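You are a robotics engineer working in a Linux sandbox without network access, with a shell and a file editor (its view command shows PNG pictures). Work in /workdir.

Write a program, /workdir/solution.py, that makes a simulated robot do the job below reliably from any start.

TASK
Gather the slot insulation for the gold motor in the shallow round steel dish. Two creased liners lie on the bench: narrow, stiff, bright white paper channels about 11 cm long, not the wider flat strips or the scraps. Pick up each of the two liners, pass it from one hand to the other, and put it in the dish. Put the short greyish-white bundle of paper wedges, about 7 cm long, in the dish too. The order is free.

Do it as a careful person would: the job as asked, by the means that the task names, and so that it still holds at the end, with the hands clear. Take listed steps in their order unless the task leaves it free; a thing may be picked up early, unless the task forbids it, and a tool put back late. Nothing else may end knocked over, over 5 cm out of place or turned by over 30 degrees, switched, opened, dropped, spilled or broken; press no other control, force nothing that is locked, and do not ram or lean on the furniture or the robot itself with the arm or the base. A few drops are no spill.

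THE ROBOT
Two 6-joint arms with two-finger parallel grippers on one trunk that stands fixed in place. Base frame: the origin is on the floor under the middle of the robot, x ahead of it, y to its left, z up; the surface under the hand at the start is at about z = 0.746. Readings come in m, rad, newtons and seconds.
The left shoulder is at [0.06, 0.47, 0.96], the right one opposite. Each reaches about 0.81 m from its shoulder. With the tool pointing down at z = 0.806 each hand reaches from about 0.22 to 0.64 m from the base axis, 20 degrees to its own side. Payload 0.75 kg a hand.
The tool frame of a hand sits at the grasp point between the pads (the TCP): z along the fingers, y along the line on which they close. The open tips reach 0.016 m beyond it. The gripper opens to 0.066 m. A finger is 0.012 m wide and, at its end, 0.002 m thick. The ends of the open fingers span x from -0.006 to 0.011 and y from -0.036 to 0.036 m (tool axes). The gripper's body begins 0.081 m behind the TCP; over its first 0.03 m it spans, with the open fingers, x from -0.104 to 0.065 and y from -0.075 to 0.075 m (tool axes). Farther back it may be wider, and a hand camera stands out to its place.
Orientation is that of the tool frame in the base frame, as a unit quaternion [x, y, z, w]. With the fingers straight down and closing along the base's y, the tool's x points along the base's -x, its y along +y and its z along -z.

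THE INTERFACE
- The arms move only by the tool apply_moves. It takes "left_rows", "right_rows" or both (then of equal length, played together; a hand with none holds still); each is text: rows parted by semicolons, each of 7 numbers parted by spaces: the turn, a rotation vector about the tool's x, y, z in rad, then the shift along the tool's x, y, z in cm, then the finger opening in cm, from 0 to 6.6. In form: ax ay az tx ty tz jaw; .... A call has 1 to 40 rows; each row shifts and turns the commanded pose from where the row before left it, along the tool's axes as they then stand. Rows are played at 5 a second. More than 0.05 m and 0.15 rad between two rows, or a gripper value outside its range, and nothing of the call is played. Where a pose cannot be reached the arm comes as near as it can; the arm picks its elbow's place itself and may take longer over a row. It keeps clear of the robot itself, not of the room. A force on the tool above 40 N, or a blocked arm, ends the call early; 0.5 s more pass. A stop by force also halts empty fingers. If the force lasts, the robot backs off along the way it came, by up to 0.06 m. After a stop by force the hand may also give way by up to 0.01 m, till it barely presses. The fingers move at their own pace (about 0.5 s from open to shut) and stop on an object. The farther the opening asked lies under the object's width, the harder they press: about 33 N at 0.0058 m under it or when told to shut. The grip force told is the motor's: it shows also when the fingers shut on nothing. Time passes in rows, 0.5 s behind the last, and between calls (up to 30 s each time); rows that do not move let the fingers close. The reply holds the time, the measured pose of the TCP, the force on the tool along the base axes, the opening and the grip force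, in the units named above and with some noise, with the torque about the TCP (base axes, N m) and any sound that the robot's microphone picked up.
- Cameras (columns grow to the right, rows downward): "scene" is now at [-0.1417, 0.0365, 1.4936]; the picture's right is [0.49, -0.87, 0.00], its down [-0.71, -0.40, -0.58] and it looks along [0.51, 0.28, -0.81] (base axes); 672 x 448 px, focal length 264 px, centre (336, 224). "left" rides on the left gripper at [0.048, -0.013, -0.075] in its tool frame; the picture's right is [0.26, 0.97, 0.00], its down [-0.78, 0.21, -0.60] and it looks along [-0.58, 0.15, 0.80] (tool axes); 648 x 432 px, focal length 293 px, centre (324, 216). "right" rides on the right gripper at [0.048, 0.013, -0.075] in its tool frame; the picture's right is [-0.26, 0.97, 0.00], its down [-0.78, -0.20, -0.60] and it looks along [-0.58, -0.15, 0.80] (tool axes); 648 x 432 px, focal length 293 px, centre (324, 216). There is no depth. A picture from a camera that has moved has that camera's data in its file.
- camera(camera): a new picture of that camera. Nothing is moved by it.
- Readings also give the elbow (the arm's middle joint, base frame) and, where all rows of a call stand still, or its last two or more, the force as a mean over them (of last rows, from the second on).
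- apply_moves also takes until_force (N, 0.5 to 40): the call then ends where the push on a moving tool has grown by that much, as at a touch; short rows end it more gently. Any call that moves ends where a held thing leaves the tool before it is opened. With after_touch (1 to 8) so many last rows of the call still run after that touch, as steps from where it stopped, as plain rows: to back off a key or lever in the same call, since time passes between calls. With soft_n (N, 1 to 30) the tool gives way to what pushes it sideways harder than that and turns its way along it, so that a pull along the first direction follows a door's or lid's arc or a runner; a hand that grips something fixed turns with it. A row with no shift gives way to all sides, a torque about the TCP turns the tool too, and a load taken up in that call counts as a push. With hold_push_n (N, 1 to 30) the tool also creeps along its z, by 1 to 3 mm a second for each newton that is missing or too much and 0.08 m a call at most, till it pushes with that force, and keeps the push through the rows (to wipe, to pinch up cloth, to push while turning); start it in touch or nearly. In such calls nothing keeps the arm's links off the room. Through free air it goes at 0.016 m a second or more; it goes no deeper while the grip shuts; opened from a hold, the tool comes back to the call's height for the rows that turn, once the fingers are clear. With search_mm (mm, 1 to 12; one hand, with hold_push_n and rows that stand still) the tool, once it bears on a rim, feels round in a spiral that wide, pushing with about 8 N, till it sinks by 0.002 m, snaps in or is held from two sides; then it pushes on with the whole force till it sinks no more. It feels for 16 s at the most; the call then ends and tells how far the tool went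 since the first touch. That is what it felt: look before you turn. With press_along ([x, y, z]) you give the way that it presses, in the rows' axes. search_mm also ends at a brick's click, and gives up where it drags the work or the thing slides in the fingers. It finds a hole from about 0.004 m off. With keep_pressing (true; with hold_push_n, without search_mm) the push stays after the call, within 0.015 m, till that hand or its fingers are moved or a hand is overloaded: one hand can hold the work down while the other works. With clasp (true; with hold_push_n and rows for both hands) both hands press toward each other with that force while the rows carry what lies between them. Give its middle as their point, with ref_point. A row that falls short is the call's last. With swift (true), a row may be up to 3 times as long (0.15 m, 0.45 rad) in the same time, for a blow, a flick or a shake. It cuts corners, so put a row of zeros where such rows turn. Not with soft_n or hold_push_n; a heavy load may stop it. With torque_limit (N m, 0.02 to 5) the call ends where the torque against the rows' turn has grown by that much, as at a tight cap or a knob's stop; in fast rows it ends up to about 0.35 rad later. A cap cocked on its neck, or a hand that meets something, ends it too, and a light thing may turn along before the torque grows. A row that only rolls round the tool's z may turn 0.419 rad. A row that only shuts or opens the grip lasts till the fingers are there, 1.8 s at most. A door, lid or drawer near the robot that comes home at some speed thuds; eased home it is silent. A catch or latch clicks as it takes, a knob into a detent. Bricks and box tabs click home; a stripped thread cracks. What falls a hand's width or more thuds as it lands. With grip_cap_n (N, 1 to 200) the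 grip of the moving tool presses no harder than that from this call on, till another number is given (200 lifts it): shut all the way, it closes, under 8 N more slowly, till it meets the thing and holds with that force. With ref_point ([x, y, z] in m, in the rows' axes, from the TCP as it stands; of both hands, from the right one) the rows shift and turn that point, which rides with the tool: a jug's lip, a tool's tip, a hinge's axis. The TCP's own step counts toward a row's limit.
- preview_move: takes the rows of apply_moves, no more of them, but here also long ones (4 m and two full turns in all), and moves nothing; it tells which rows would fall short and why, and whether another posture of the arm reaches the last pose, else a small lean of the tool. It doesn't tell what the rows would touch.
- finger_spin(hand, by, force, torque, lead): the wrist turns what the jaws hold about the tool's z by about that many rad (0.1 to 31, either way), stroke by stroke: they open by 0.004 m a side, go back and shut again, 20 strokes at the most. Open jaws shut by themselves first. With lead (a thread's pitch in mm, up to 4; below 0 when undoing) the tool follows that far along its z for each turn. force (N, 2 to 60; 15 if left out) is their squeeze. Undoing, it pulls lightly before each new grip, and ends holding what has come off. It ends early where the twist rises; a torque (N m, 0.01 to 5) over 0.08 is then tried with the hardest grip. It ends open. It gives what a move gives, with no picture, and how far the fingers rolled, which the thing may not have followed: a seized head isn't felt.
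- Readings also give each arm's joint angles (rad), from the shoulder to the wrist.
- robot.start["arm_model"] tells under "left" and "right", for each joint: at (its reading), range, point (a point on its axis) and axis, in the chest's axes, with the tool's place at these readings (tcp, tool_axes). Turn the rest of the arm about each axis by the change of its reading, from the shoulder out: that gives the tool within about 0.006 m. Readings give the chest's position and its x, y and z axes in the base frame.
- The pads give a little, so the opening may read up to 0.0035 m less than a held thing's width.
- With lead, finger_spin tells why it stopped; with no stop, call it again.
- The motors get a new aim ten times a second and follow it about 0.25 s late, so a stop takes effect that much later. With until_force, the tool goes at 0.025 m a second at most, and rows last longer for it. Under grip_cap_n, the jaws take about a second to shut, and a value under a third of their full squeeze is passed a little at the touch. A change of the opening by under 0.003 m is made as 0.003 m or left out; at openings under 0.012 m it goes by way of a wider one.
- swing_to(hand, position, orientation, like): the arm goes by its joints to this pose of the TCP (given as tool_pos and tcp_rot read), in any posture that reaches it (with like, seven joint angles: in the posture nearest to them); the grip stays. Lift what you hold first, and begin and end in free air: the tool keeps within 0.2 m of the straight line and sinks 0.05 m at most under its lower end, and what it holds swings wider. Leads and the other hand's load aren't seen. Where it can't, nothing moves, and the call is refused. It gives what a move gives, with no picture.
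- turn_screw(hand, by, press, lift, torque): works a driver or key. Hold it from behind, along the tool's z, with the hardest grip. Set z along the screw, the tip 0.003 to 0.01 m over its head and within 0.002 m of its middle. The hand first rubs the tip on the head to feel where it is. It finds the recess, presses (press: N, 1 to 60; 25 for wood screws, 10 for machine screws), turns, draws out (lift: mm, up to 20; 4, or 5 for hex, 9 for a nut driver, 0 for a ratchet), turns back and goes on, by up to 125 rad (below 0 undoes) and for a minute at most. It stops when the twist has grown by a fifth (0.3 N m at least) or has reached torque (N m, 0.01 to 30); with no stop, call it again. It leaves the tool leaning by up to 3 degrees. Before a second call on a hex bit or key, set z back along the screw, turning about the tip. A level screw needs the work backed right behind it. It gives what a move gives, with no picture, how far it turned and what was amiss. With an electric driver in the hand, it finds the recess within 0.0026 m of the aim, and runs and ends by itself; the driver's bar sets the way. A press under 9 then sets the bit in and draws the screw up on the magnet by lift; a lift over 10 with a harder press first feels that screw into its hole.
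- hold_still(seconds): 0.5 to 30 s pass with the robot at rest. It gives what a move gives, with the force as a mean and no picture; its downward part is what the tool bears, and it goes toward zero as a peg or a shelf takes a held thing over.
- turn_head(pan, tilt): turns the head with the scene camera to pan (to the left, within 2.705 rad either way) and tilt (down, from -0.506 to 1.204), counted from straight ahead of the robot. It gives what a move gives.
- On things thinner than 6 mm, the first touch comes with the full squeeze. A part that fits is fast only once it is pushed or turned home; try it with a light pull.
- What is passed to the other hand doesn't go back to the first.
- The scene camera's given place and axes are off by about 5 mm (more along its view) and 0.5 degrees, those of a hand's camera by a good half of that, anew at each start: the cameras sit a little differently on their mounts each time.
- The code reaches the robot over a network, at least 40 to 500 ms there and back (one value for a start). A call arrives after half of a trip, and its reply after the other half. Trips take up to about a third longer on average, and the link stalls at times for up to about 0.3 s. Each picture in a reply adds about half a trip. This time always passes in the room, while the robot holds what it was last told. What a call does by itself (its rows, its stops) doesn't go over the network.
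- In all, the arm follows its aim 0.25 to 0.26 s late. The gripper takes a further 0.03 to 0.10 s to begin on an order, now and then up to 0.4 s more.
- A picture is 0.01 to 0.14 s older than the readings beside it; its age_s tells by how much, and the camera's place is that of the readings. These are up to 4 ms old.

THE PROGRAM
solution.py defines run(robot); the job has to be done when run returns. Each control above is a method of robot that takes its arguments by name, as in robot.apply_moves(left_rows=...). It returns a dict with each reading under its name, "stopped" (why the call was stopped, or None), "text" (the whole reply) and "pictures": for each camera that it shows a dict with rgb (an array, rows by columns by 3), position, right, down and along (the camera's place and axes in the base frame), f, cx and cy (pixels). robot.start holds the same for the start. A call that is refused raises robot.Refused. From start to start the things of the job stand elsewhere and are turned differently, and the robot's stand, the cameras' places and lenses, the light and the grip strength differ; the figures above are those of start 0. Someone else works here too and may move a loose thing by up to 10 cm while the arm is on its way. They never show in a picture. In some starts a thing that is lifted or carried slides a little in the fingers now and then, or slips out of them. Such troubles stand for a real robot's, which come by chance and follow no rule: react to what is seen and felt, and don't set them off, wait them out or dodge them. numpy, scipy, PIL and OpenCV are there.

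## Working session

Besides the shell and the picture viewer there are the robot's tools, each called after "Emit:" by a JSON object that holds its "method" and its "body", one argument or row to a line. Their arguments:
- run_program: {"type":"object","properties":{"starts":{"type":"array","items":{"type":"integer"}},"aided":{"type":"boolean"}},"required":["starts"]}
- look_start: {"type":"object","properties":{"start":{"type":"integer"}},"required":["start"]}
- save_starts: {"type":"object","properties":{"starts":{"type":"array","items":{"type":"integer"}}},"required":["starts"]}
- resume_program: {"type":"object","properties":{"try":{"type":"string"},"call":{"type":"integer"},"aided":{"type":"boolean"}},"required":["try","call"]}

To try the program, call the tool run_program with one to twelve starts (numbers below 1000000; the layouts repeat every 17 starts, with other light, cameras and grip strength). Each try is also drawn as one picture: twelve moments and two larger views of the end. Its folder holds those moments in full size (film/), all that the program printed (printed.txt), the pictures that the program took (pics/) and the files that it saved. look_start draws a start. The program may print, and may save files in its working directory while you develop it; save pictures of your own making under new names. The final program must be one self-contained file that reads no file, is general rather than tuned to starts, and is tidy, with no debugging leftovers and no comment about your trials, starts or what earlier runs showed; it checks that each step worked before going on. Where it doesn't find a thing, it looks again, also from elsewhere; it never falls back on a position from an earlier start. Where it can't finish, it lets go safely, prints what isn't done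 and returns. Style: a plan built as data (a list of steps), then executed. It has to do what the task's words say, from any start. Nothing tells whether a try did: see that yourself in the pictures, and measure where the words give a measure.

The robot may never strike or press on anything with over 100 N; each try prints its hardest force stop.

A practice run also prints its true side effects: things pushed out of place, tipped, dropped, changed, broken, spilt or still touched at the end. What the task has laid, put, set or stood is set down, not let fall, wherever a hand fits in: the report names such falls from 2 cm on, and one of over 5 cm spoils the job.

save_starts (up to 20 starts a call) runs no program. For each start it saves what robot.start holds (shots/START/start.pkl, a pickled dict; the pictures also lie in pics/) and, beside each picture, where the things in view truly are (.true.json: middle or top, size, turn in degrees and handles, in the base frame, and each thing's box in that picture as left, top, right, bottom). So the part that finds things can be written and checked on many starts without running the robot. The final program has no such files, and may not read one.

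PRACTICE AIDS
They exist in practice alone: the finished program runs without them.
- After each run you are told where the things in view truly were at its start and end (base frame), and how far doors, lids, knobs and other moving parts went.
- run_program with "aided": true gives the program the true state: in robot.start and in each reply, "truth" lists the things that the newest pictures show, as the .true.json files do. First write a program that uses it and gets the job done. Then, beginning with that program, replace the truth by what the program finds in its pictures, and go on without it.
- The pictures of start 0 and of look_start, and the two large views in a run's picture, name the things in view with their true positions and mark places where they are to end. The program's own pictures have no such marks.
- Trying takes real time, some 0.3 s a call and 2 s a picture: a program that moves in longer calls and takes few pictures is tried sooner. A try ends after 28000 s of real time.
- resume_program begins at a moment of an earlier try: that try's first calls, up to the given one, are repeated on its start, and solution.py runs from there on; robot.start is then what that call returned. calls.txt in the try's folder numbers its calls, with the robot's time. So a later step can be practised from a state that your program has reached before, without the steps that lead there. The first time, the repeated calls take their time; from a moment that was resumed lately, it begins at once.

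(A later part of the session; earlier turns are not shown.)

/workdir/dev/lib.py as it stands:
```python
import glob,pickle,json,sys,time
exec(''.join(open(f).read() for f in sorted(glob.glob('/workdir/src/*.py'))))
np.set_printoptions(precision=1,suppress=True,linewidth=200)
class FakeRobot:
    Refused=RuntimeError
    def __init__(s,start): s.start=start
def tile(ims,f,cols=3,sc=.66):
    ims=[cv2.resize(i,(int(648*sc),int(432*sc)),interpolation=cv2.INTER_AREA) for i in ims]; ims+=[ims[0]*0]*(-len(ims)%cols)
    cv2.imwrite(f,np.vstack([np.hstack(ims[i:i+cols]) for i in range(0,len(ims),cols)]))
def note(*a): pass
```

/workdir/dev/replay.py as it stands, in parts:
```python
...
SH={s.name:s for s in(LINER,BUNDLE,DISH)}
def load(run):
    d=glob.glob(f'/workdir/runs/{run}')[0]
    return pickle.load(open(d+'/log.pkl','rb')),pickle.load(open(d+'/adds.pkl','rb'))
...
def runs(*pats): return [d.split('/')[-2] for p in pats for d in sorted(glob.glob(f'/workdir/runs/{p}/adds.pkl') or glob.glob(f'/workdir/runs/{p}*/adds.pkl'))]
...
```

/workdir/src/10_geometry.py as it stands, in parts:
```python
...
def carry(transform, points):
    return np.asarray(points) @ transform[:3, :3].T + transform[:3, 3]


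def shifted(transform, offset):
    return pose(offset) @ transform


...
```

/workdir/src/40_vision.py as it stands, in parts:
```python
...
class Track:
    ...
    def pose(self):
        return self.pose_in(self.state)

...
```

View /workdir/pics/v.png

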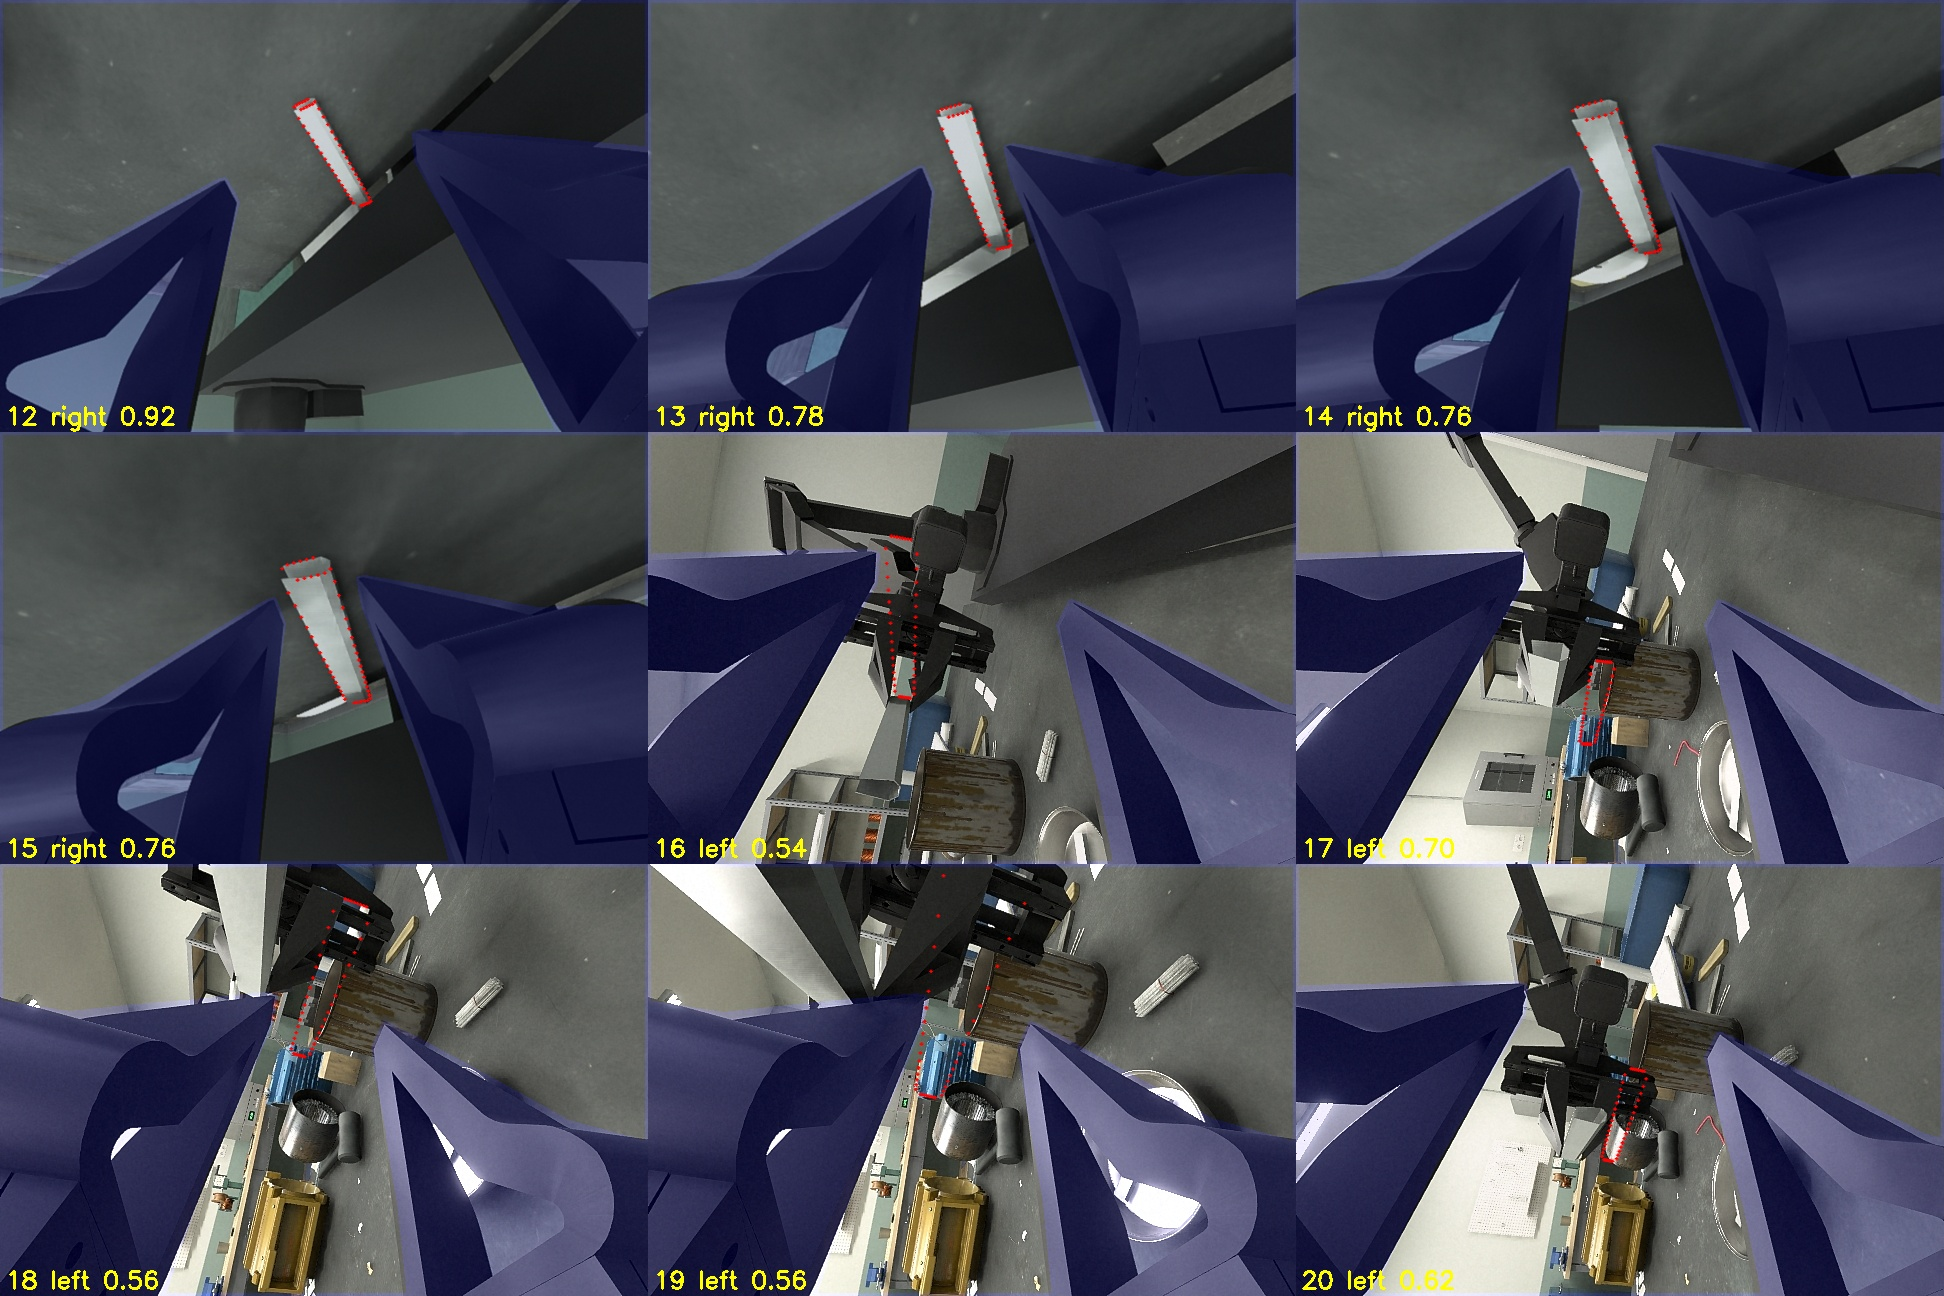

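```bash
cd /workdir && cat src/60_choices.py
```

```text
# ---------------------------------------------------------------- choosing poses

SAME_WAY, HALF_TURN, OVERTURN = np.eye(4), pose(turn=(0, 0, np.pi)), pose(turn=(0, np.pi, 0))

# Where a hand stands off from its working pose, to look or to clear the other hand.
FAR_LOOK, NEAR_LOOK = pose((0.02, 0, -0.1)), pose((0.004, 0, -0.045))
TAKER_LOOK, DISH_LOOK = pose((0.032, 0, -0.07), (0, 0.26, 0)), pose((0.025, 0, -0.17))
BACK_OFF = pose((0, 0, -0.075))

# Where along a bar the fingers may pinch it, the best first, and how they may lean along it or cant across it.
MIDDLE_SPOTS, END_SPOTS, TAKE_SPOTS = (0.0, 0.012), (0.039, 0.046), (0.002, 0.014, 0.026)
PICK_LEANS = np.radians((0, 8, -8, 16, -16, 23, -23, 30, -30, -36, -41))
PICK_CANTS = np.radians((0, 6, -6, 12, -12))
TAKE_LEANS = np.radians((-15, -20, -24, -28, -32, -36, -41, -46))
USUAL_LEAN, TAKE_DEPTH = np.radians(-20), 0.009
RAKE_SPOTS, RAKE_BEYOND, RAKE_LEAN, RAKE_PULL = (0.033, 0.016, 0.0), 0.016, np.radians(-44), 0.06

# How much wider than a thing the fingers open around it.
PICK_ROOM, TAKE_ROOM, RELEASE_ROOM = 0.014, 0.022, 0.008

LINER_SPACING, DISH_TILTS, LEDGE_INSET = 0.022, (0.0, 0.1, 0.2), 0.016


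class Choice(NamedTuple):
    cost: float = np.inf
    option: object = None


def cheapest(options, further_cost):
    """The best of some pairs of cost and option, working out further costs only where they may matter."""
    best = Choice()
    for cost, option in sorted(options, key=itemgetter(0)):
        if cost >= best.cost:
            break
        cost += further_cost(option)
        if cost < best.cost:
            best = Choice(cost, option)
    return best


def required(choice, what):
    if choice.option is None:
        raise Setback(f"there is no safe pose to {what}")
    return choice.option


def pinch(along, depth, lean):
    """The tool in a bar's frame, leant along it, with the tips `depth` past a point on its axis."""
    return pose((along, 0, 0), (0, lean, 0)) @ pose((0, 0, depth)) @ pose(-FINGER_TIP)


def low_pinch(shape, along, lean):
    """The pinch whose tips are level with a lying bar's underside."""
    return pinch(along, shape.half[2] / np.cos(lean) - 0.005 * abs(np.tan(lean)), lean)


def lean_cost(lean):
    return (lean / 0.55) ** 2 + 20 * max(abs(lean) - 0.63, 0)


def cant_cost(cant, lean):
    """The upper finger of a canted hand gets hold of less, and of only a corner if the hand leans too."""
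    return abs(cant) * (10 + 60 * (abs(cant) + abs(lean)))


def overhang(shape, grip, opening):
    """How far the lowest corner of the fingers lies under a thing's underside."""
    return carry(grip, finger_points(opening))[..., 2].max() - shape.half[2]


def pinch_spots(shape, destination):
    """A liner that is still to be passed is held by one end, all else near its middle."""
    if shape is BUNDLE or destination is place_in_dish:
        return MIDDLE_SPOTS
    return END_SPOTS[1:] if destination is place_on_ledge else END_SPOTS


def grip_to_pick(scene, arm, thing, destination, like=None, skew=SAME_WAY):
    """The best grip in which to pick a thing up for a destination; with `like`, the best close to that one."""
    width, options = 2 * thing.shape.half[1], []
    for (rank, along), lean in product(enumerate(pinch_spots(thing.shape, destination)), PICK_LEANS):
        for end, cant in product((SAME_WAY, HALF_TURN), PICK_CANTS):
            grip = end @ pose(turn=(cant, 0, 0)) @ low_pinch(thing.shape, along, lean)
            if like is None or gap(like, grip)[1] < 0.3:
                options.append((0.4 * rank + lean_cost(lean) + cant_cost(cant, lean), (grip, along, lean)))

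    @cache
    def onward(along, lean):
        return destination(scene, arm, thing, low_pinch(thing.shape, along, lean)).cost if destination else 0.0

    def risk(option):
        tool = thing.pose @ option[0] @ inv(skew)
        stages = [(tool, width + PICK_ROOM), (raised(tool, LIFT), width)]
        stages += [(tool @ FAR_LOOK, FULL_OPENING)] * (like is None)
        worst = max(scene.risk(arm, *stage, but=thing) for stage in stages)
        return worst + 0.1 * gap(arm.ahead, tool)[1] + onward(*option[1:]) if worst < np.inf else worst

    best = cheapest(options, risk)
    return best._replace(option=best.option and best.option[0])


def set_down_risk(scene, arm, thing, tool):
    opening = 2 * thing.shape.half[1] + RELEASE_ROOM
    return max(scene.risk(arm, raised(tool, height), opening, but=thing) for height in (0, LIFT))


def place_in_dish(scene, arm, thing, grip=None):
    """The best place for a thing in the dish's frame: the liners side by side, else on top of what is there."""
    grip = thing.grip if grip is None else grip
    shape, inside = thing.shape, [other for other in scene.things if other.in_dish]
    top = min((other.pose[2, 3] - other.shape.half[2] for other in inside), default=0.0)
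    turns = [pose((0, 0, top - shape.half[2]), (0, 0, yaw)) for yaw in np.radians(range(0, 360, 10))]
    if shape is BUNDLE:
        rests = [(30 * along, turn @ pose((along, 0, 0))) for turn in turns for along in (0, 0.012)]
    elif not inside:
        rests = [(0.5 * (side == 0), turn @ pose((0, side * LINER_SPACING / 2, 0))) for turn in turns for side in (-1, 0, 1)]
    else:
        rests = [(1.5, turn) for turn in turns]
        if len(inside) == 1 and inside[0].shape is LINER and inside[0].pose[:2, 3].any():
            rests += [(0.0, HALF_TURN @ inside[0].pose @ end) for end in (SAME_WAY, HALF_TURN)]
    options = [(cost + 8 * tilt, rest @ pose((0, 0, -shape.half[0] * np.sin(tilt)), (0, -tilt, 0)))
               for cost, rest in rests for tilt in DISH_TILTS]

    def risk(place):
        tool = scene.dish @ place @ grip
        tool = raised(tool, max(carry(place @ grip, finger_points(0))[..., 2].max(), 0))
        return 0.05 * gap(arm.ahead, tool)[1] + set_down_risk(scene, arm, thing, tool)

    return cheapest([entry for entry in options if arm.chain.reaches(scene.dish @ entry[1] @ grip)], risk)


def grip_to_take(scene, arm, thing):
    """The grip in which a hand best takes a liner over, for putting it in the dish afterwards."""
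    options = [(0.4 * rank + lean_cost(lean - USUAL_LEAN), pinch(along, TAKE_DEPTH, lean))
               for rank, along in enumerate(TAKE_SPOTS) for lean in TAKE_LEANS]
    return cheapest(options, lambda grip: place_in_dish(scene, arm, thing, grip).cost)


def wrist_cost(arm, tool):
    """Small corrections need large turns of a wrist that is nearly straight."""
    posture = arm.chain.solve(tool)
    return np.inf if posture is None else dread(abs(posture[4]), 0.2) + 0.2 * posture[3] ** 2


def place_to_meet(scene, giver, thing, taking):
    """Where a liner is best handed over: level, over the bench, with the hands facing each other."""
    hands = [(giver, thing.grip, BACK_OFF), (scene.other(giver), OVERTURN @ taking, TAKER_LOOK)]
    across, options = pose(turn=(giver.outward * np.pi / 2, 0, 0)), []
    for x, y, height in product(np.arange(0.26, 0.45, 0.04), np.arange(-0.2, 0.21, 0.05), (0.14, 0.18, 0.22, 0.26)):
        cost = 3 * height + 15 * np.clip(0.03 - scene.over_bench((x, y)), 0, 0.2) + 10 * max(PLATE_FRONT + 0.14 - x, 0)
        cost += 10 * max(0.18 - norm(scene.dish[:2, 3] - (x, y)), 0)
        for yaw in np.radians(range(-45, 46, 15)):
            place = pose((x, y, scene.bench + height), (0, 0, yaw)) @ across
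            options.append((cost + sum(wrist_cost(arm, place @ grip) for arm, grip, _ in hands), place))

    def risk(place):
        return sum(max(scene.risk(arm, raised(place @ grip @ stage, -0.015), FULL_OPENING)
                       for stage in (SAME_WAY, apart)) for arm, grip, apart in hands)

    return cheapest(options, risk)


def place_on_bench(scene, arm, thing, picker):
    """A free place on the bench for a held thing, from where the hand `picker` can pick it up."""
    shape, options = thing.shape, []
    usual = low_pinch(shape, pinch_spots(shape, None)[0], USUAL_LEAN)
    seen = np.vstack(scene.bench_points)
    for x, y in product(*[np.arange(low, high, 0.025) for low, high in zip(seen.min(axis=0)[:2], seen.max(axis=0))]):
        within = scene.over_bench((x, y))
        for yaw in np.radians(range(0, 360, 15)) if within > -0.005 else ():
            place = lying((x, y, scene.bench + shape.half[2]), yaw)
            if arm.chain.reaches(place @ thing.grip):
                room = scene.room(carry(place, shape.points), but=thing)
                options.append((dread(room, 0.02) + 10 * max(0.03 - within, 0), place))

    def risk(place):
        again = min(set_down_risk(scene, picker, thing, place @ end @ usual) for end in (SAME_WAY, HALF_TURN))
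        return again + set_down_risk(scene, arm, thing, place @ thing.grip) if again < np.inf else again

    return cheapest(options, risk)


def place_on_ledge(scene, arm, thing, grip=None):
    """A place for a liner on the robot's own plate, with the held end jutting out over the front edge."""
    grip = thing.grip if grip is None else grip
    middle = (PLATE_FRONT - LEDGE_INSET, 0, PLATE_TOP + LINER.half[2])
    options = [(0.0, lying(middle, yaw)) for yaw in (0, np.pi) if thing.shape is LINER]
    return cheapest(options, lambda place: set_down_risk(scene, arm, thing, place @ grip))


def rake_pull(arm, thing):
    toward = (arm.chain.shoulder - thing.pose[:3, 3]) * (1, 1, 0)
    return RAKE_PULL * toward / norm(toward)


def grip_to_rake(scene, arm, thing):
    """Where shut fingers that lean out from the shoulder best stand behind a liner."""
    x, y, _ = carry(inv(thing.pose), arm.chain.shoulder)
    leaning = pose(turn=(0, 0, np.arctan2(y, x))) @ low_pinch(LINER, 0, RAKE_LEAN)
    options = [(0.6 * rank, shifted(leaning, np.copysign((along, RAKE_BEYOND, 0), (x, -y, 0))))
               for rank, along in enumerate(RAKE_SPOTS) if thing.shape is LINER]
    places = [shifted(thing.pose, share * rake_pull(arm, thing)) for share in (0, 0.5, 1)]
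    return cheapest(options, lambda grip: max(set_down_risk(scene, arm, thing, place @ grip) for place in places))


def place_nearer(scene, arm, thing):
    """About where a liner gets to when its nearer end is raked in and the other trails after."""
    cost, grip = grip_to_rake(scene, arm, thing)
    ends = [carry(thing.pose, (side * RAKE_SPOTS[0], 0, 0)) for side in (-1, 1)]
    lead, trail = sorted(ends, key=lambda end: norm(end - arm.chain.shoulder))
    run = lead + rake_pull(arm, thing) - trail
    return Choice() if grip is None else Choice(cost, lying(trail + run / 2, np.arctan2(run[1], run[0])))


def vantage(scene, arm, tool, stand_off):
    """The pose from which to look before going down to `tool`, or as near to it as the arm gets."""
    views = [(3 * share, blend(tool @ stand_off, raised(tool, LIFT), share)) for share in np.linspace(0, 1, 5)]
    return required(cheapest(views, lambda view: scene.risk(arm, view, arm.width)), "look from")
```

```bash
cd /workdir && cat src/30_shapes.py src/50_scene.py
```

```text
# ---------------------------------------------------------------- shapes

class Bar:
    """A pale prism, with its length along x and its middle as origin."""

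    def __init__(self, name, size, bevel, roughness, whiteness):
        self.name, self.half, self.roughness, self.whiteness = name, np.array(size) / 2, roughness, whiteness
        self.size_doubt = np.array([0.01, 0.03]) * roughness
        _, y, z = self.half
        quarter = np.array([(y, z - bevel[1]), (y - bevel[0], z)])
        self.section = np.vstack([quarter, quarter[::-1] * (-1, 1), -quarter, quarter[::-1] * (1, -1)])
        self.points = np.array(list(product(np.linspace(-1, 1, 9), (-1, 0, 1), (-1, 1)))) * self.half

    def outline(self, eye):
        """Points and tangents on the two upper rims and on what `eye` sees of the ends, and the part of each."""
        edges = np.roll(self.section, -1, axis=0) - self.section
        facing = ((eye[1:] - self.section) * edges[:, ::-1] * (1, -1)).sum(axis=1) > 0
        first = np.argmax(facing & ~np.roll(facing, 1))
        ring = self.section[(first + np.arange(9)) % 8]
        front, back = ring[:facing.sum() + 1], ring[facing.sum():]
        end = self.half[0] if eye[0] > 0 else -self.half[0]
        along = np.linspace(-0.9, 0.9, 16) * end
        parts = [(np.c_[along, np.tile(rim, (16, 1))], np.tile((1.0, 0, 0), (16, 1))) for rim in self.section[[4, 7]]]
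        for x, chain in [(-end, front), (end, front)] + [(end, back)] * int(abs(eye[0]) > self.half[0]):
            run = np.r_[0, np.cumsum(norm(np.diff(chain, axis=0), axis=1))]
            at = np.linspace(0.25, 0.75, 6) * run[-1]
            points = np.c_[np.full(6, x), np.interp(at, run, chain[:, 0]), np.interp(at, run, chain[:, 1])]
            parts.append((points, np.tile(points[-1] - points[0], (6, 1))))
        points, tangents = map(np.vstack, zip(*parts))
        return points, tangents, np.minimum(np.arange(len(points)) // 16, 2)


class Face:
    """The flat back of a liner that lies overturned. Its flaring walls may be lighter or darker than it."""

    name, roughness, size_doubt = "liner", 1.0, (0.005, 0.06)
    half = np.array([0.114, 0.013, 0.0074]) / 2

    def outline(self, eye):
        """Points and tangents on the two creases and the two ends, and the part that each belongs to."""
        sides = [(x, y, -1) for y in (-1, 1) for x in np.linspace(-0.9, 0.9, 16)]
        ends = [(x, y, -1) for x in (-1, 1) for y in np.linspace(-0.6, 0.6, 8)]
        return (sides + ends) * self.half, np.repeat(np.eye(3)[:2], (32, 16), axis=0), np.arange(48) // 16


class Dish:
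    """The dish, with the middle of its floor as origin and z down."""

    name, roughness, size_doubt = "dish", 1.5, (0.015, 0.045)
    floor_radius, rim_radius, depth, floor_height = 0.0615, 0.0745, 0.029, 0.013

    def outline(self, eye):
        """Points and tangents on the rim and on what shows of the floor's edge, and the part that each belongs to."""
        angles = np.linspace(0, 2 * np.pi, 80, endpoint=False)
        ring = np.c_[np.cos(angles), np.sin(angles), np.zeros(80)]
        floor = ring[::2] * self.floor_radius
        at_rim = floor + (eye - floor) * self.depth / max(-eye[2], self.depth)
        points = np.vstack([ring * self.rim_radius - (0, 0, self.depth - 0.001),
                            floor[norm(at_rim[:, :2], axis=1) < self.rim_radius - 0.012]])
        return points, np.cross((0, 0, 1), points), np.minimum(np.arange(len(points)) // 20, 4)

    def wall_distance(self, points):
        height = np.clip(-points[:, 2], 0, self.depth)
        radius = self.floor_radius + (self.rim_radius - 0.002 - self.floor_radius) * np.sqrt(height / self.depth)
        return np.hypot(norm(points[:, :2], axis=1) - radius, points[:, 2] + height) - 0.001


class Ledge:
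    """The dark front face of the robot's plate, with the middle of its upper edge as origin and z down."""

    name, roughness, size_doubt = "edge of the robot's plate", 1.0, (0.01, 0.015)
    height = 0.065

    def outline(self, eye):
        """Points and tangents on the lower and the fainter upper edge, and the part that each belongs to."""
        points = [(0, y, z) for z, count in ((self.height, 48), (0, 16)) for y in np.linspace(-0.16, 0.16, count)]
        return np.array(points), np.tile((0, 1.0, 0), (64, 1)), np.arange(64) // 24


LINER = Bar("liner", (0.112, 0.015, 0.0074), bevel=(0.002, 0.0012), roughness=1.0, whiteness=0.98)
BUNDLE = Bar("wedge bundle", (0.068, 0.021, 0.014), bevel=(0.002, 0.003), roughness=2.5, whiteness=0.72)
LINER_BACK, DISH, LEDGE = Face(), Dish(), Ledge()
CAN_RADIUS, CAN_HEIGHT = 0.079, 0.17


def finger_points(opening):
    """Corners of the two fingers' cross-sections, from the tips up, in the tool frame."""
    return np.array([[FINGER_TIP + (x, side * (opening / 2 + thick), -h) for h in (0, 0.015, 0.03, 0.04, 0.05, 0.065, 0.08)
                      for x in (-0.005 - 0.3 * h, 0.005 + 0.2 * h if h < 0.06 else 0.024)
                      for thick in (min(0.11 * h, 0.006), min(0.0025 + 0.48 * h, 0.026))] for side in (-1, 1)])


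def finger_edges(opening):
    """Points and tangents on the edges of the two finger tips as their own camera sees them."""
    points, tangents = [], []
    for side in (-1, 1):
        corners = np.array([(0.0115, 0.0128, -0.006), (0.0071, 0.0033, 0.016), (0.0071, 0.0005, 0.016),
                            (-0.0027, 0.0004, 0.016), (-0.0158, 0.0041, -0.02)])
        corners[:, 1] = side * (corners[:, 1] + opening / 2)
        for a, b in corners[[(0, 1), (2, 3), (3, 4)]]:
            points.append(a + np.linspace(0.15, 0.85, 10)[:, None] * (b - a))
            tangents.append(np.tile((b - a) * side, (10, 1)))
    return np.vstack(points), np.vstack(tangents)


# ---------------------------------------------------------------- the scene

@dataclass(eq=False)
class Thing:
    """One of the things to gather. `grip` is the true tool's pose in its frame while it is held."""
    shape: Bar
    pose: np.ndarray = None
    found: bool = False
    grip: np.ndarray = None
    passed_to: Arm = None
    in_dish: bool = False

    @property
    def on_ledge(self):
        return self.found and self.pose[2, 3] > PLATE_TOP - 0.03


GRIPPER_BODY = np.array([*product((-0.028, 0.028), np.linspace(-0.075, 0.075, 5), (-0.115, -0.081)),
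                         *product((-0.104, -0.07), (-0.025, 0.025), (-0.14, -0.085)),
                         *product([0.065], (-0.03, 0.03), (-0.1, -0.072))])
LINK_RADIUS = 0.04


def arm_points(arm, posture, opening):
    """Points on the gripper and in the forearm, and how far the arm extends around each."""
    tool, elbow, wrist = arm.chain.place(posture)
    hand = carry(tool, np.vstack([*finger_points(opening), GRIPPER_BODY]))
    links = np.vstack([np.linspace(carry(tool, (0, 0, -0.13)), wrist, 3), np.linspace(wrist, elbow, 8)[1:]])
    return np.vstack([hand, links]), np.r_[np.zeros(len(hand)), np.full(len(links), LINK_RADIUS)]


class Scene:
    """What is known of the bench, the things on it and the two arms."""

    def __init__(self, robot):
        self.link = Link(robot)
        self.arms = [Arm(self.link, "left"), Arm(self.link, "right")]
        self.things = [Thing(LINER), Thing(LINER), Thing(BUNDLE)]
        self.bench, self.bench_points = ROUGH_BENCH, []
        self.dish, self.can = None, None
        self.tried, self.goals, self.shunned = [], [], []

    def other(self, arm):
        return self.arms[arm is self.arms[0]]

    def holder(self, thing):
        return next((arm for arm in self.arms if arm.load is thing), None)

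    def loose(self):
        return [thing for thing in self.things if not thing.in_dish and not self.holder(thing)]

    @property
    def middle(self):
        """The middle of the things seen on the bench; straight ahead while there are none."""
        return np.vstack(self.bench_points or [(0.4, 0, 0)]).mean(axis=0)[:2]

    def over_bench(self, point):
        """How far a point lies within the part of the bench on which things have been seen."""
        hull = cv2.convexHull(np.vstack(self.bench_points)[:, :2].astype(np.float32))
        return cv2.pointPolygonTest(hull, (float(point[0]), float(point[1])), True)

    def room(self, points, radii=0.0, but=None):
        """The least distance from these points to the robot's plate and to what stands on the bench."""
        x, _, z = points.T
        distances = [solid_distance(x - PLATE_FRONT, z - PLATE_TOP) - PLATE_GUARD]
        if self.can is not None:
            beside = norm(points[:, :2] - self.can[:2], axis=1) - CAN_RADIUS
            distances.append(solid_distance(beside, z - self.bench - CAN_HEIGHT) - CAN_DOUBT)
        if self.dish is not None:
            distances.append(DISH.wall_distance(carry(inv(self.dish), points)) + LIGHT_ALLOWANCE)
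        for thing in self.loose():
            if thing.found and thing is not but:
                distances.append(box_distance(carry(inv(thing.pose), points), thing.shape.half) + LIGHT_ALLOWANCE)
        return (np.min(distances, axis=0) - radii).min()

    def risk(self, arm, tool, opening, but=None):
        """How awkward a pose is: near the joints' ends, near obstacles or like one that led to a setback."""
        posture = arm.chain.solve(tool, spare=0.05)
        if posture is None:
            return np.inf
        points, radii = arm_points(arm, posture, opening)
        room = min(self.room(points, radii, but), carry(tool, GRIPPER_BODY)[:, 2].min() - self.bench)
        likeness = sum(np.exp(-norm(np.divide(gap(tool, goal), (0.3, 0.2)))) for who, goal in self.shunned if who is arm)
        return dread(arm.chain.spare(posture), 0.16) + dread(room, 0.008) + RETRY_COST * likeness

    def path(self, arm, target):
        """Postures from here to a pose, joint by joint, arched as little as keeps the way clear."""
        begin, end = arm.posture, arm.chain.solve(target)
        if end is None:
            raise Setback(f"the {arm.side} hand does not reach that far")
        other = self.other(arm)
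        others, other_radii = arm_points(other, other.posture, other.width)

        def room(posture):
            points, radii = arm_points(arm, posture, max(arm.opening, arm.width))
            if arm.load:
                load = carry(arm.chain.place(posture)[0] @ inv(arm.load.grip), arm.load.shape.points)
                points, radii = np.vstack([points, load]), np.r_[radii, np.zeros(len(load))]
            apart = (cdist(points, others) - radii[:, None] - other_radii).min()
            return min(self.room(points, radii), apart, (points[:, 2] - radii).min() - self.bench - CLUTTER_HEIGHT)

        needed = min(TRAVEL_ROOM, room(begin) - 0.005, room(end) - 0.005)
        least_spare = min(arm.chain.spare(begin), 0) - 0.1
        for arch, lifting in product(np.arange(0, 0.9, 0.08), LIFTING_JOINTS):
            rows = int((np.abs(end - begin) / JOINT_PACE).max() + 2 * arch / JOINT_PACE[1]) + 3
            postures = [begin + share * (end - begin) - 2 * arch * np.sqrt(share * (1 - share)) * lifting
                        for share in eased(rows)]
            if all(arm.chain.spare(posture) > least_spare and room(posture) >= needed for posture in postures):
                self.arch = arch  #DEV
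                return postures
        raise Setback(f"there is no clear way for the {arm.side} hand")


def solid_distance(beside, above):
    """The distance to an upright solid from points that lie so far beside and above it."""
    return np.hypot(beside.clip(0), above.clip(0)) + np.maximum(beside, above).clip(None, 0)


def dread(margin, scale):
    """A cost that grows steeply as a margin is used up."""
    return 6 * np.exp(-margin / scale) if margin > 0 else np.inf
```

View /workdir/runs/035_start4009/film.png

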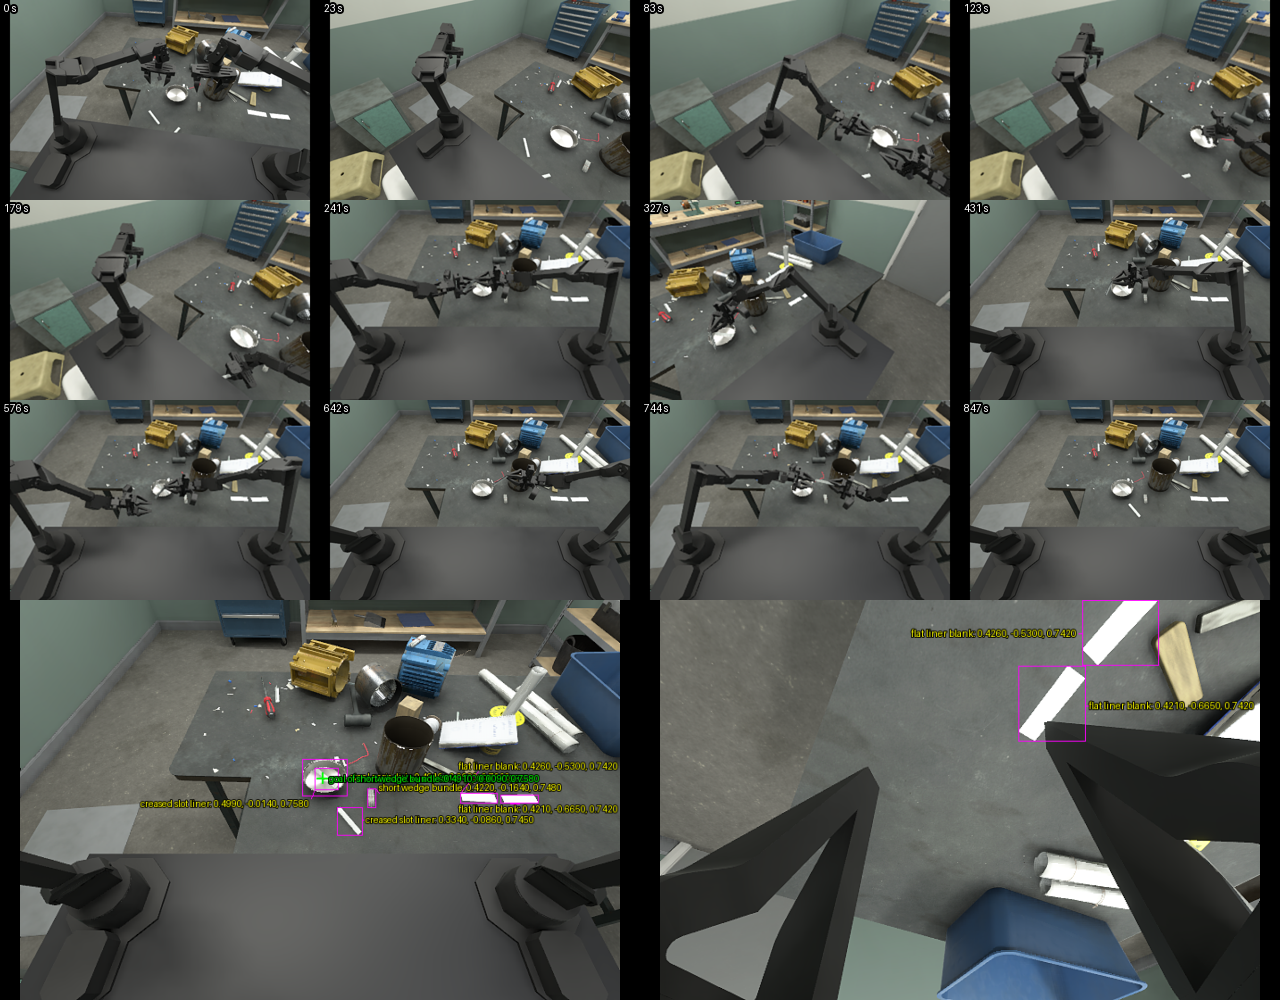

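```bash
cd /workdir && cat src/20_arm.py; cat dev/logwrap.py; cat dev/replay.py; cat dev/rerun.py
```

```text
# ---------------------------------------------------------------- the arms

class Link:
    """The robot together with its newest readings."""

    def __init__(self, robot):
        self.robot = robot
        self.readings = dict(robot.start)

    def call(self, name, **arguments):
        try:
            reply = getattr(self.robot, name)(**arguments)
        except self.robot.Refused as refusal:
            raise Setback(f"{name} was refused: {refusal}") from refusal
        self.readings.update(reply)
        return reply

    def picture(self, camera):
        return self.call("camera", camera=camera)["pictures"][camera]


class Chain:
    """Kinematics of an arm. A posture is: yaw, upper arm's pitch, elbow's bend, roll, pitch, roll."""

    def __init__(self, start, side):
        model = start["arm_model"][side]
        chest = frame(start["chest position"], np.array(start["chest axes"]).T)
        points = carry(chest, model["point"])
        tool = chest @ frame(model["tcp"], np.array(model["tool_axes"]).T)
        self.shoulder = points[1]
        self.upper = norm(points[3] - points[1])
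        self.fore = norm(points[5] - points[3])
        self.flange = pose((norm(tool[:3, 3] - points[5]), 0, 0), (0, np.pi / 2, 0))
        moving = [0, 1, 3, 4, 5, 6]
        at = np.array(model["at"])[moving]
        offsets = (self.postures(tool)[int(at[4] < 0)] - at) * (0, 1, 1, 0, 0, 0)
        self.low, self.high = np.array(model["range"])[moving].T + offsets
        self.low[2] = LEAST_BEND

    def place(self, posture):
        """The tool's pose, the elbow and the wrist in a posture."""
        yaw, pitch, bend, twist, nod, roll = posture
        elbow = pose(self.shoulder, (0, 0, yaw)) @ pose(turn=(0, pitch, 0)) @ pose((self.upper, 0, 0), (0, bend, 0))
        wrist = elbow @ pose((self.fore, 0, 0), (twist, 0, 0))
        tool = wrist @ pose(turn=(0, nod, 0)) @ pose(turn=(roll, 0, 0)) @ self.flange
        return tool, elbow[:3, 3], wrist[:3, 3]

    def reaches(self, tool):
        """Whether the arm is long enough for a pose."""
        return norm(tool[:3, 3] - tool[:3, 2] * self.flange[0, 3] - self.shoulder) < self.upper + self.fore

    def postures(self, tool):
        """Both elbow-up postures that come nearest to a pose, whatever the joints' ranges."""
        wrist = tool @ inv(self.flange)
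        x, y, z = wrist[:3, 3] - self.shoulder
        cosine = (x * x + y * y + z * z - self.upper ** 2 - self.fore ** 2) / (2 * self.upper * self.fore)
        cosine = np.clip(cosine, -1, 1)
        yaw, bend = np.arctan2(y, x), np.arccos(cosine)
        pitch = np.arctan2(-z, np.hypot(x, y)) - np.arctan2(self.fore * np.sin(bend), self.upper + self.fore * cosine)
        m = (pose(turn=(0, 0, yaw)) @ pose(turn=(0, pitch + bend, 0))).T @ wrist
        nod = np.arccos(np.clip(m[0, 0], -1, 1))
        return [np.array([yaw, pitch, bend, np.arctan2(s * m[1, 0], -s * m[2, 0]), s * nod,
                          np.arctan2(s * m[0, 1], s * m[0, 2])]) for s in (1, -1)]

    @staticmethod
    def levers(posture):
        """How strongly the arm's weight bears on each joint, compared with a middling posture."""
        upper, fore = np.cos(posture[1]), np.cos(posture[1] + posture[2])
        return np.array([1, max(0.85 * upper + 0.65 * fore, 0.3), max(1.2 * fore, 0.5), 1, 1, 1])

    def spare(self, posture):
        """How far the nearest joint is from the end of its range."""
        return min((posture - self.low).min(), (self.high - posture).min())

    def solve(self, tool, near=None, spare=0.0):
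        """The posture for a pose, with the forearm twisted least from `near`; None if out of reach."""
        if not self.reaches(tool):
            return None
        twist = 0.0 if near is None else near[3]
        best = min(self.postures(tool), key=lambda posture: abs(posture[3] - twist))
        return best if self.spare(best) >= spare else None


class Arm:
    """Moves one arm. Each joint trails its command by friction, so the command leads by as much."""

    def __init__(self, link, side):
        self.link, self.side = link, side
        self.chain = Chain(link.robot.start, side)
        self.command = self.tool
        self.opening = FULL_OPENING
        self.sag = {1: np.zeros(6), -1: -USUAL_SAG}
        self.mount = inv(self.tool) @ camera_pose(link.robot.start["pictures"][side])
        self.mount_error, self.mount_support = np.zeros(3), 0.3
        self.outward = np.sign(self.chain.shoulder[1])
        self.ahead, self.aside = (pose(self.chain.shoulder, (0, 0, self.outward * yaw)) @ lying(HOME_OFFSET, np.pi)
                                  for yaw in (0, ASIDE_YAW))
        self.home = self.ahead
        self.drags = [USUAL_DRAG] * 2
        self.load = None

    @property
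    def tool(self):
        readings = self.link.readings
        return pose(readings[f"{self.side}_tool_pos"], Rotation.from_quat(readings[f"{self.side}_tcp_rot"]).as_rotvec())

    @property
    def width(self):
        return self.link.readings[f"{self.side}_grip_width"]

    @property
    def lift(self):
        return self.link.readings[f"{self.side}_ft_force"][2]

    @property
    def posture(self):
        return self.posture_at(self.tool)

    def posture_at(self, tool):
        """The posture for a pose close by, with the wrist bent the way it is now."""
        return self.chain.postures(tool)[int(self.link.readings[f"{self.side}_joint angles"][5] < 0)]

    def play(self, poses, **options):
        """Sends the commanded pose through these poses, one row each where a row allows it."""
        rows, ends, last = [], [], self.command
        for target in poses:
            distance, angle = gap(last, target)
            count, first = int(max(distance / ROW_SHIFT, angle / ROW_TURN)) + 1, last
            for index in range(1, count + 1):
                end = blend(first, target, index / count)
                numbers = [*turn_between(last, end), *(inv(last) @ end)[:3, 3] * 100, self.opening * 100]
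                rows.append(" ".join(f"{number:.6f}" for number in numbers))
                ends.append(end)
                last = end
        for first in range(0, len(rows), CALL_ROWS):
            part = slice(first, first + CALL_ROWS)
            reply = self.link.call("apply_moves", **{f"{self.side}_rows": "; ".join(rows[part])}, **options)
            cut_short = re.search(r"out of reach.*?row (\d+)", reply["text"])
            self.command = ends[part][int(cut_short[1]) - 1 if cut_short else -1]
            distance, angle = gap(self.tool, ends[part][-1])
            if reply["stopped"] or distance > 0.07 or angle > 0.2:
                self.command = self.tool
                raise Setback(reply["stopped"] or f"the {self.side} arm fell short")

    def follow(self, postures):
        """Goes through these postures and learns how far each joint trailed."""
        begin = self.posture
        lead = np.clip(self.posture_at(self.command) - begin, -MOST_LEAD, MOST_LEAD)
        anchor, way, poses = begin, np.zeros(6), []
        for posture in postures:
            moves = np.abs(posture - anchor) > JOINT_SLACK
            way = np.where(moves, np.sign(posture - anchor), way)
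            anchor = np.where(moves, posture, anchor)
            sag = np.where(way > 0, self.sag[1], self.sag[-1]) * self.chain.levers(posture)
            lead = np.where(way == 0, lead, way * FRICTION_LEAD + sag)
            poses.append(self.chain.place(posture + lead)[0])
        self.play(poses + poses[-1:])
        reached = self.posture
        short = postures[-1] - reached
        telling = (np.abs(lead + short) < MOST_LEAD) & ((np.abs(reached - begin) > 2 * JOINT_SLACK) | (way * short > 0))
        for sign, sag in self.sag.items():
            sag += 0.7 * short / self.chain.levers(reached) * (telling & (way == sign))

    def line(self, target, pace=0.025):
        """Moves the tool straight to a pose, by about `pace` metres a row."""
        begin, postures = self.tool, [self.posture]
        distance, angle = gap(begin, target)
        for share in eased(int(max(distance / pace, angle / 0.08)) + 2):
            postures.append(self.chain.solve(blend(begin, target, share), postures[-1], spare=-0.1))
            if postures[-1] is None:
                raise Setback(f"the {self.side} hand does not reach that far")
        self.follow(postures[1:])

    def settle(self, target, tolerance=0.002, pace=0.012):
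        """Moves to a pose, and again while the readings show that it is not there."""
        for _ in range(4):
            self.line(target, pace)
            if gap(self.tool, target)[0] < tolerance:
                break

    def swing(self, target):
        """Goes to a pose given outright, after which the commanded pose is known exactly."""
        self.link.call("swing_to", hand=self.side, position=target[:3, 3].tolist(),
                       orientation=Rotation.from_matrix(target[:3, :3]).as_quat().tolist())
        self.command = target

    def sink(self, target, height):
        """Goes down to `height` over a pose. No joint turns away from that pose, as reversing is inexact."""
        begin = self.posture
        stop, goal = (self.posture_at(raised(target, over)) for over in (height, 0))
        stop = stop.clip(np.minimum(begin, goal), np.maximum(begin, goal))
        stop += (goal - stop) * (1 - height / max(self.chain.place(stop)[0][2, 3] - target[2, 3], height))
        rows = int(gap(self.tool, raised(target, height))[0] / 0.012) + 2
        self.follow([begin + share * (stop - begin) for share in eased(rows)])

    def lower(self, target):
        """Sinks in small steps to a pose, or till the hand stops following and feels more than friction."""
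        lag, free_sag = 0.0, deepcopy(self.sag)
        while (height := self.tool[2, 3] - target[2, 3]) > 0.001 and lag < MOST_LAG:
            step = min(height, TOUCH_STEP)
            self.sink(raised(target, -TOUCH_STEP), height - step + TOUCH_STEP)
            sunk = height + target[2, 3] - self.tool[2, 3]
            if sunk > 0.7 * step:
                self.drags, lag, free_sag = self.drags[-8:] + [self.lift], 0.0, deepcopy(self.sag)
            elif self.lift > np.median(self.drags) + TOUCH_FORCE:
                break
            else:
                lag += step
        self.sag = free_sag
        note("lower", (self.tool - target)[:3, 3] * 1e3, "lag", lag * 1e3, "Fz", self.lift, np.median(self.drags))  #DEV

    def grip(self, opening):
        self.opening = min(opening, FULL_OPENING)
        self.play([self.command] * 2, grip_cap_n=GRIP_FORCE)

    def holds(self, shape):
        """Whether the fingers press on something as wide as this shape."""
        pressing = self.opening == 0 and self.link.readings[f"{self.side}_grip_force"] > 1
        return pressing and -0.005 < self.width - 2 * shape.half[1] < 0.004

    def view(self, picture=None):
        """A view from the hand's camera, whose mount is measured as soon as a picture allows."""
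        picture = picture or self.link.picture(self.side)
        if self.mount_support < 0.8 and self.opening == FULL_OPENING:
            error, support = measure_mount(View(picture, self), self)
            note("mount", self.side, error * 1e3, support)  #DEV
            if support > self.mount_support:
                self.mount_error, self.mount_support = error, support
        return View(picture, self)




import pickle as _pickle, time as _time, sys as _sys, copy as _copy
_run = run; _adds = []; _log = []; _notes = []
def note(*a):
    with np.printoptions(precision=1, suppress=True, linewidth=200):
        _notes.append(f'{len(_log) - 1:3} ' + ' '.join(str(round(float(x), 2) if isinstance(x, (float, np.floating)) else x) for x in a))
def overlay(tr, text=''):
    view, support, state, doubt, n = tr.trace
    im = view.rgb[..., ::-1].astype(np.uint8).copy(); im[..., 0] = np.where(view.shown < .5, np.minimum(im[..., 0].astype(int) + 40, 255), im[..., 0])
    ms = tr.matches; tr.matches = ms[:n]; m, _ = tr.expect(state, view); tr.matches = ms
    for u in m.pixels.clip(-999, 999): cv2.circle(im, tuple((u * 16).round().astype(int)), 18, (0, 0, 255), -1, cv2.LINE_AA, 4)
    cv2.putText(im, f'{text} {support:.2f}', (5, im.shape[0] - 8), 0, .8, (0, 255, 255), 2); return im
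def describe(t, seen):
    view, support, state, doubt, n = t.trace
    return (t.shape.name[:5], "ok" if seen else "NO", support, "d", state[:3] * 1e3, "r", np.degrees(state[3:6]), "skew", np.degrees(state[6:9]), "sz", state[9:11] * 100, "play", state[-3:] * 1e3)
_vinit = View.__init__
def _vi(s, picture, arm=None, *a, **k):
    _vinit(s, picture, arm, *a, **k)
    s.meta = arm and dict(call=len(_log) - 1, side=arm.side, mount=arm.mount, mount_error=arm.mount_error, mount_support=arm.mount_support, width=arm.width, load=arm.load and (arm.load.shape.name, arm.load.grip))
View.__init__ = _vi
_tadd = Track.add
def _ta(t, view, *a, **k):
    first = not hasattr(t, 'number')
    if first: t.number = len(_adds); t.doubt0 = t.doubt.copy()
    seen = _tadd(t, view, *a, **k)
    callers = [_sys._getframe(i).f_code.co_name for i in (1, 2, 3)]
    if view.meta and 'dish_among' not in callers:
        _adds.append(dict(track=t.number, shape=t.shape.name, guess=t.guess, doubt=t.doubt0, args=(a, k), callers=callers, seen=seen, state=t.trace[2], support=t.trace[1], **view.meta))
        cv2.imwrite(f"ov{len(_adds):03}.jpg", overlay(t, f"{len(_adds)} {view.meta['side']}"))
        note(f"#{len(_adds)}", *describe(t, seen))
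    return seen
Track.add = _ta
class _Logged:
    def __init__(s, robot):
        s._r = robot; s.Refused = robot.Refused; s.start = robot.start; _log.append(('start', {}, robot.start))
    def __getattr__(s, name):
        def call(**k):
            try: r = getattr(s._r, name)(**k)
            except s.Refused as e:
                _log.append((name, k, str(e))); raise
            _log.append((name, k, r)); return r
        return call
def run(robot):
    del _adds[:], _log[:], _notes[:]
    try: _run(_Logged(robot))
    finally:
        _pickle.dump(_log, open('log.pkl', 'wb')); _pickle.dump(_adds, open('adds.pkl', 'wb')); open('notes.txt', 'w').write('\n'.join(_notes) + '\n')
from lib import *
import types
_w=open('/workdir/dev/logwrap.py').read()
exec(_w[_w.index('def overlay'):_w.index('_vinit =')])
SH={s.name:s for s in(LINER,BUNDLE,DISH)}
def load(run):
    d=glob.glob(f'/workdir/runs/{run}')[0]
    return pickle.load(open(d+'/log.pkl','rb')),pickle.load(open(d+'/adds.pkl','rb'))
def pic(L,a): return L[a['call']][2]['pictures'][a['side']]
def mkarm(a): return types.SimpleNamespace(**{k:a[k] for k in('mount','mount_error','mount_support','width','side')})
def mkview(L,a):
    v=View(pic(L,a),mkarm(a))
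    if a['callers'][0] in('check_hold','look_at_load'): v.anchor=np.eye(4)
    elif a['load']: v.hide(carry(inv(a['load'][1]),SH[a['load'][0]].points),8)
    return v
def runs(*pats): return [d.split('/')[-2] for p in pats for d in sorted(glob.glob(f'/workdir/runs/{p}/adds.pkl') or glob.glob(f'/workdir/runs/{p}*/adds.pkl'))]
def fmt(*a): return ' '.join(str(round(float(x),2) if isinstance(x,(float,np.floating)) else x) for x in a)
from lib import *
class Halt(BaseException): pass
class Replayed:
    Refused=type('Refused',(Exception,),{})
    def __init__(s,run,until=10**9):
        s.L=pickle.load(open(glob.glob(f'/workdir/runs/{run}')[0]+'/log.pkl','rb'));s.start=s.L[0][2];s.i=0;s.until=min(until,len(s.L)-1)
    def __getattr__(s,name):
        def call(**k):
            if s.i>=s.until: raise Halt
            s.i+=1;n,kk,r=s.L[s.i]
            if n!=name: print('diverged at',s.i,n,name);raise Halt
            if isinstance(r,str): raise s.Refused(r)
            return r
        return call
_S=Scene.__init__
def _si(s,*a):
    global SC;SC=s;_S(s,*a)
Scene.__init__=_si
def upto(run_,until):
    try: run(Replayed(run_,until))
    except Halt: pass
    return SC
```

```bash
cd /workdir/dev && cat > t_under.py <<'E'
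from replay import *
L,A=load('035_start4009')
a=A[14]
P=shifted(a['guess']@pose(turn=a['state'][3:6]),a['state'][:3])
print(carry(P,np.array([(-.056,0,0),(.056,0,0)]))*1e3)
for i in range(80,86):
    r=L[i][2]; print(i,L[i][0],np.array(r['right_tool_pos'])*1e3,r['right_ft_force'],r['right_grip_width'],r['right_grip_force'])
# all runs: least x of picked liners
for run in runs('0[23]*'):
    L,A=load(run)
    for k,a in enumerate(A):
        if a['callers'][1] in('go_down','pick_up') and a['seen'] and (k+1==len(A) or A[k+1]['track']!=a['track']):
            P=shifted(a['guess']@pose(turn=a['state'][3:6]),a['state'][:3])
            x=carry(P,SH[a['shape']].points)[:,0].min()
            if x<.215 and P[2,3]<.8: print(run,a['shape'],round(x*1e3),np.round(P[:3,3]*1e3))
E
python t_under.py
```

```text
[[249.3 -46.9 744. ]
 [158.2  18.3 745.7]]
80 apply_moves [238.7 -38.9 759.4] [7.7, 8.0, 10.0] 0.0294 1.1Traceback (most recent call last):
  File "/workdir/dev/t_under.py", line 7, in <module>
    r=L[i][2]; print(i,L[i][0],np.array(r['right_tool_pos'])*1e3,r['right_ft_force'],r['right_grip_width'],r['right_grip_force'])
                                        ~^^^^^^^^^^^^^^^^^^
KeyError: 'right_tool_pos'
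```

```bash
cd /workdir/dev && sed -i '/^for i in range(80,86)/,+1d' t_under.py && python t_under.py; ls ../shots | wc -l; ls
```

```text
[[249.3 -46.9 744. ]
 [158.2  18.3 745.7]]
020_start5007 liner 208 [259. -24. 749.]
031_start3003 liner 201 [242.  42. 757.]
035_start4002 liner 198 [ 250. -295.  747.]
035_start4003 liner 173 [229. 146. 752.]
035_start4009 liner 154 [204. -14. 745.]
197
an1.py
body.py
build.sh
calls.py
camerr.py
depths.py
dishcal.py
ed.py
exp1.py
exp2.py
exp3.py
exp4.py
exp5.py
exp6.py
exp_base.py
exp_base2.py
faults.py
fingfit.py
fingfit2.py
fingfit3.py
health.py
inhand.py
kin.py
lag.py
lagfit.py
layouts.py
ledge.py
lib.py
logwrap.py
lowers.py
mont.py
moves.py
ov.py
plate.py
puterr.py
replay.py
rerun.py
short.py
t_bench.py
t_cants.py
t_confirm.py
t_dish.py
t_dish2.py
t_ends.py
t_far.py
t_mount.py
t_odd.py
t_plan.py
t_plan2.py
t_rank.py
t_rims.py
t_survey.py
t_take.py
t_take2.py
t_track.py
t_under.py
texts.py
x_hold.py
zoom.py
```

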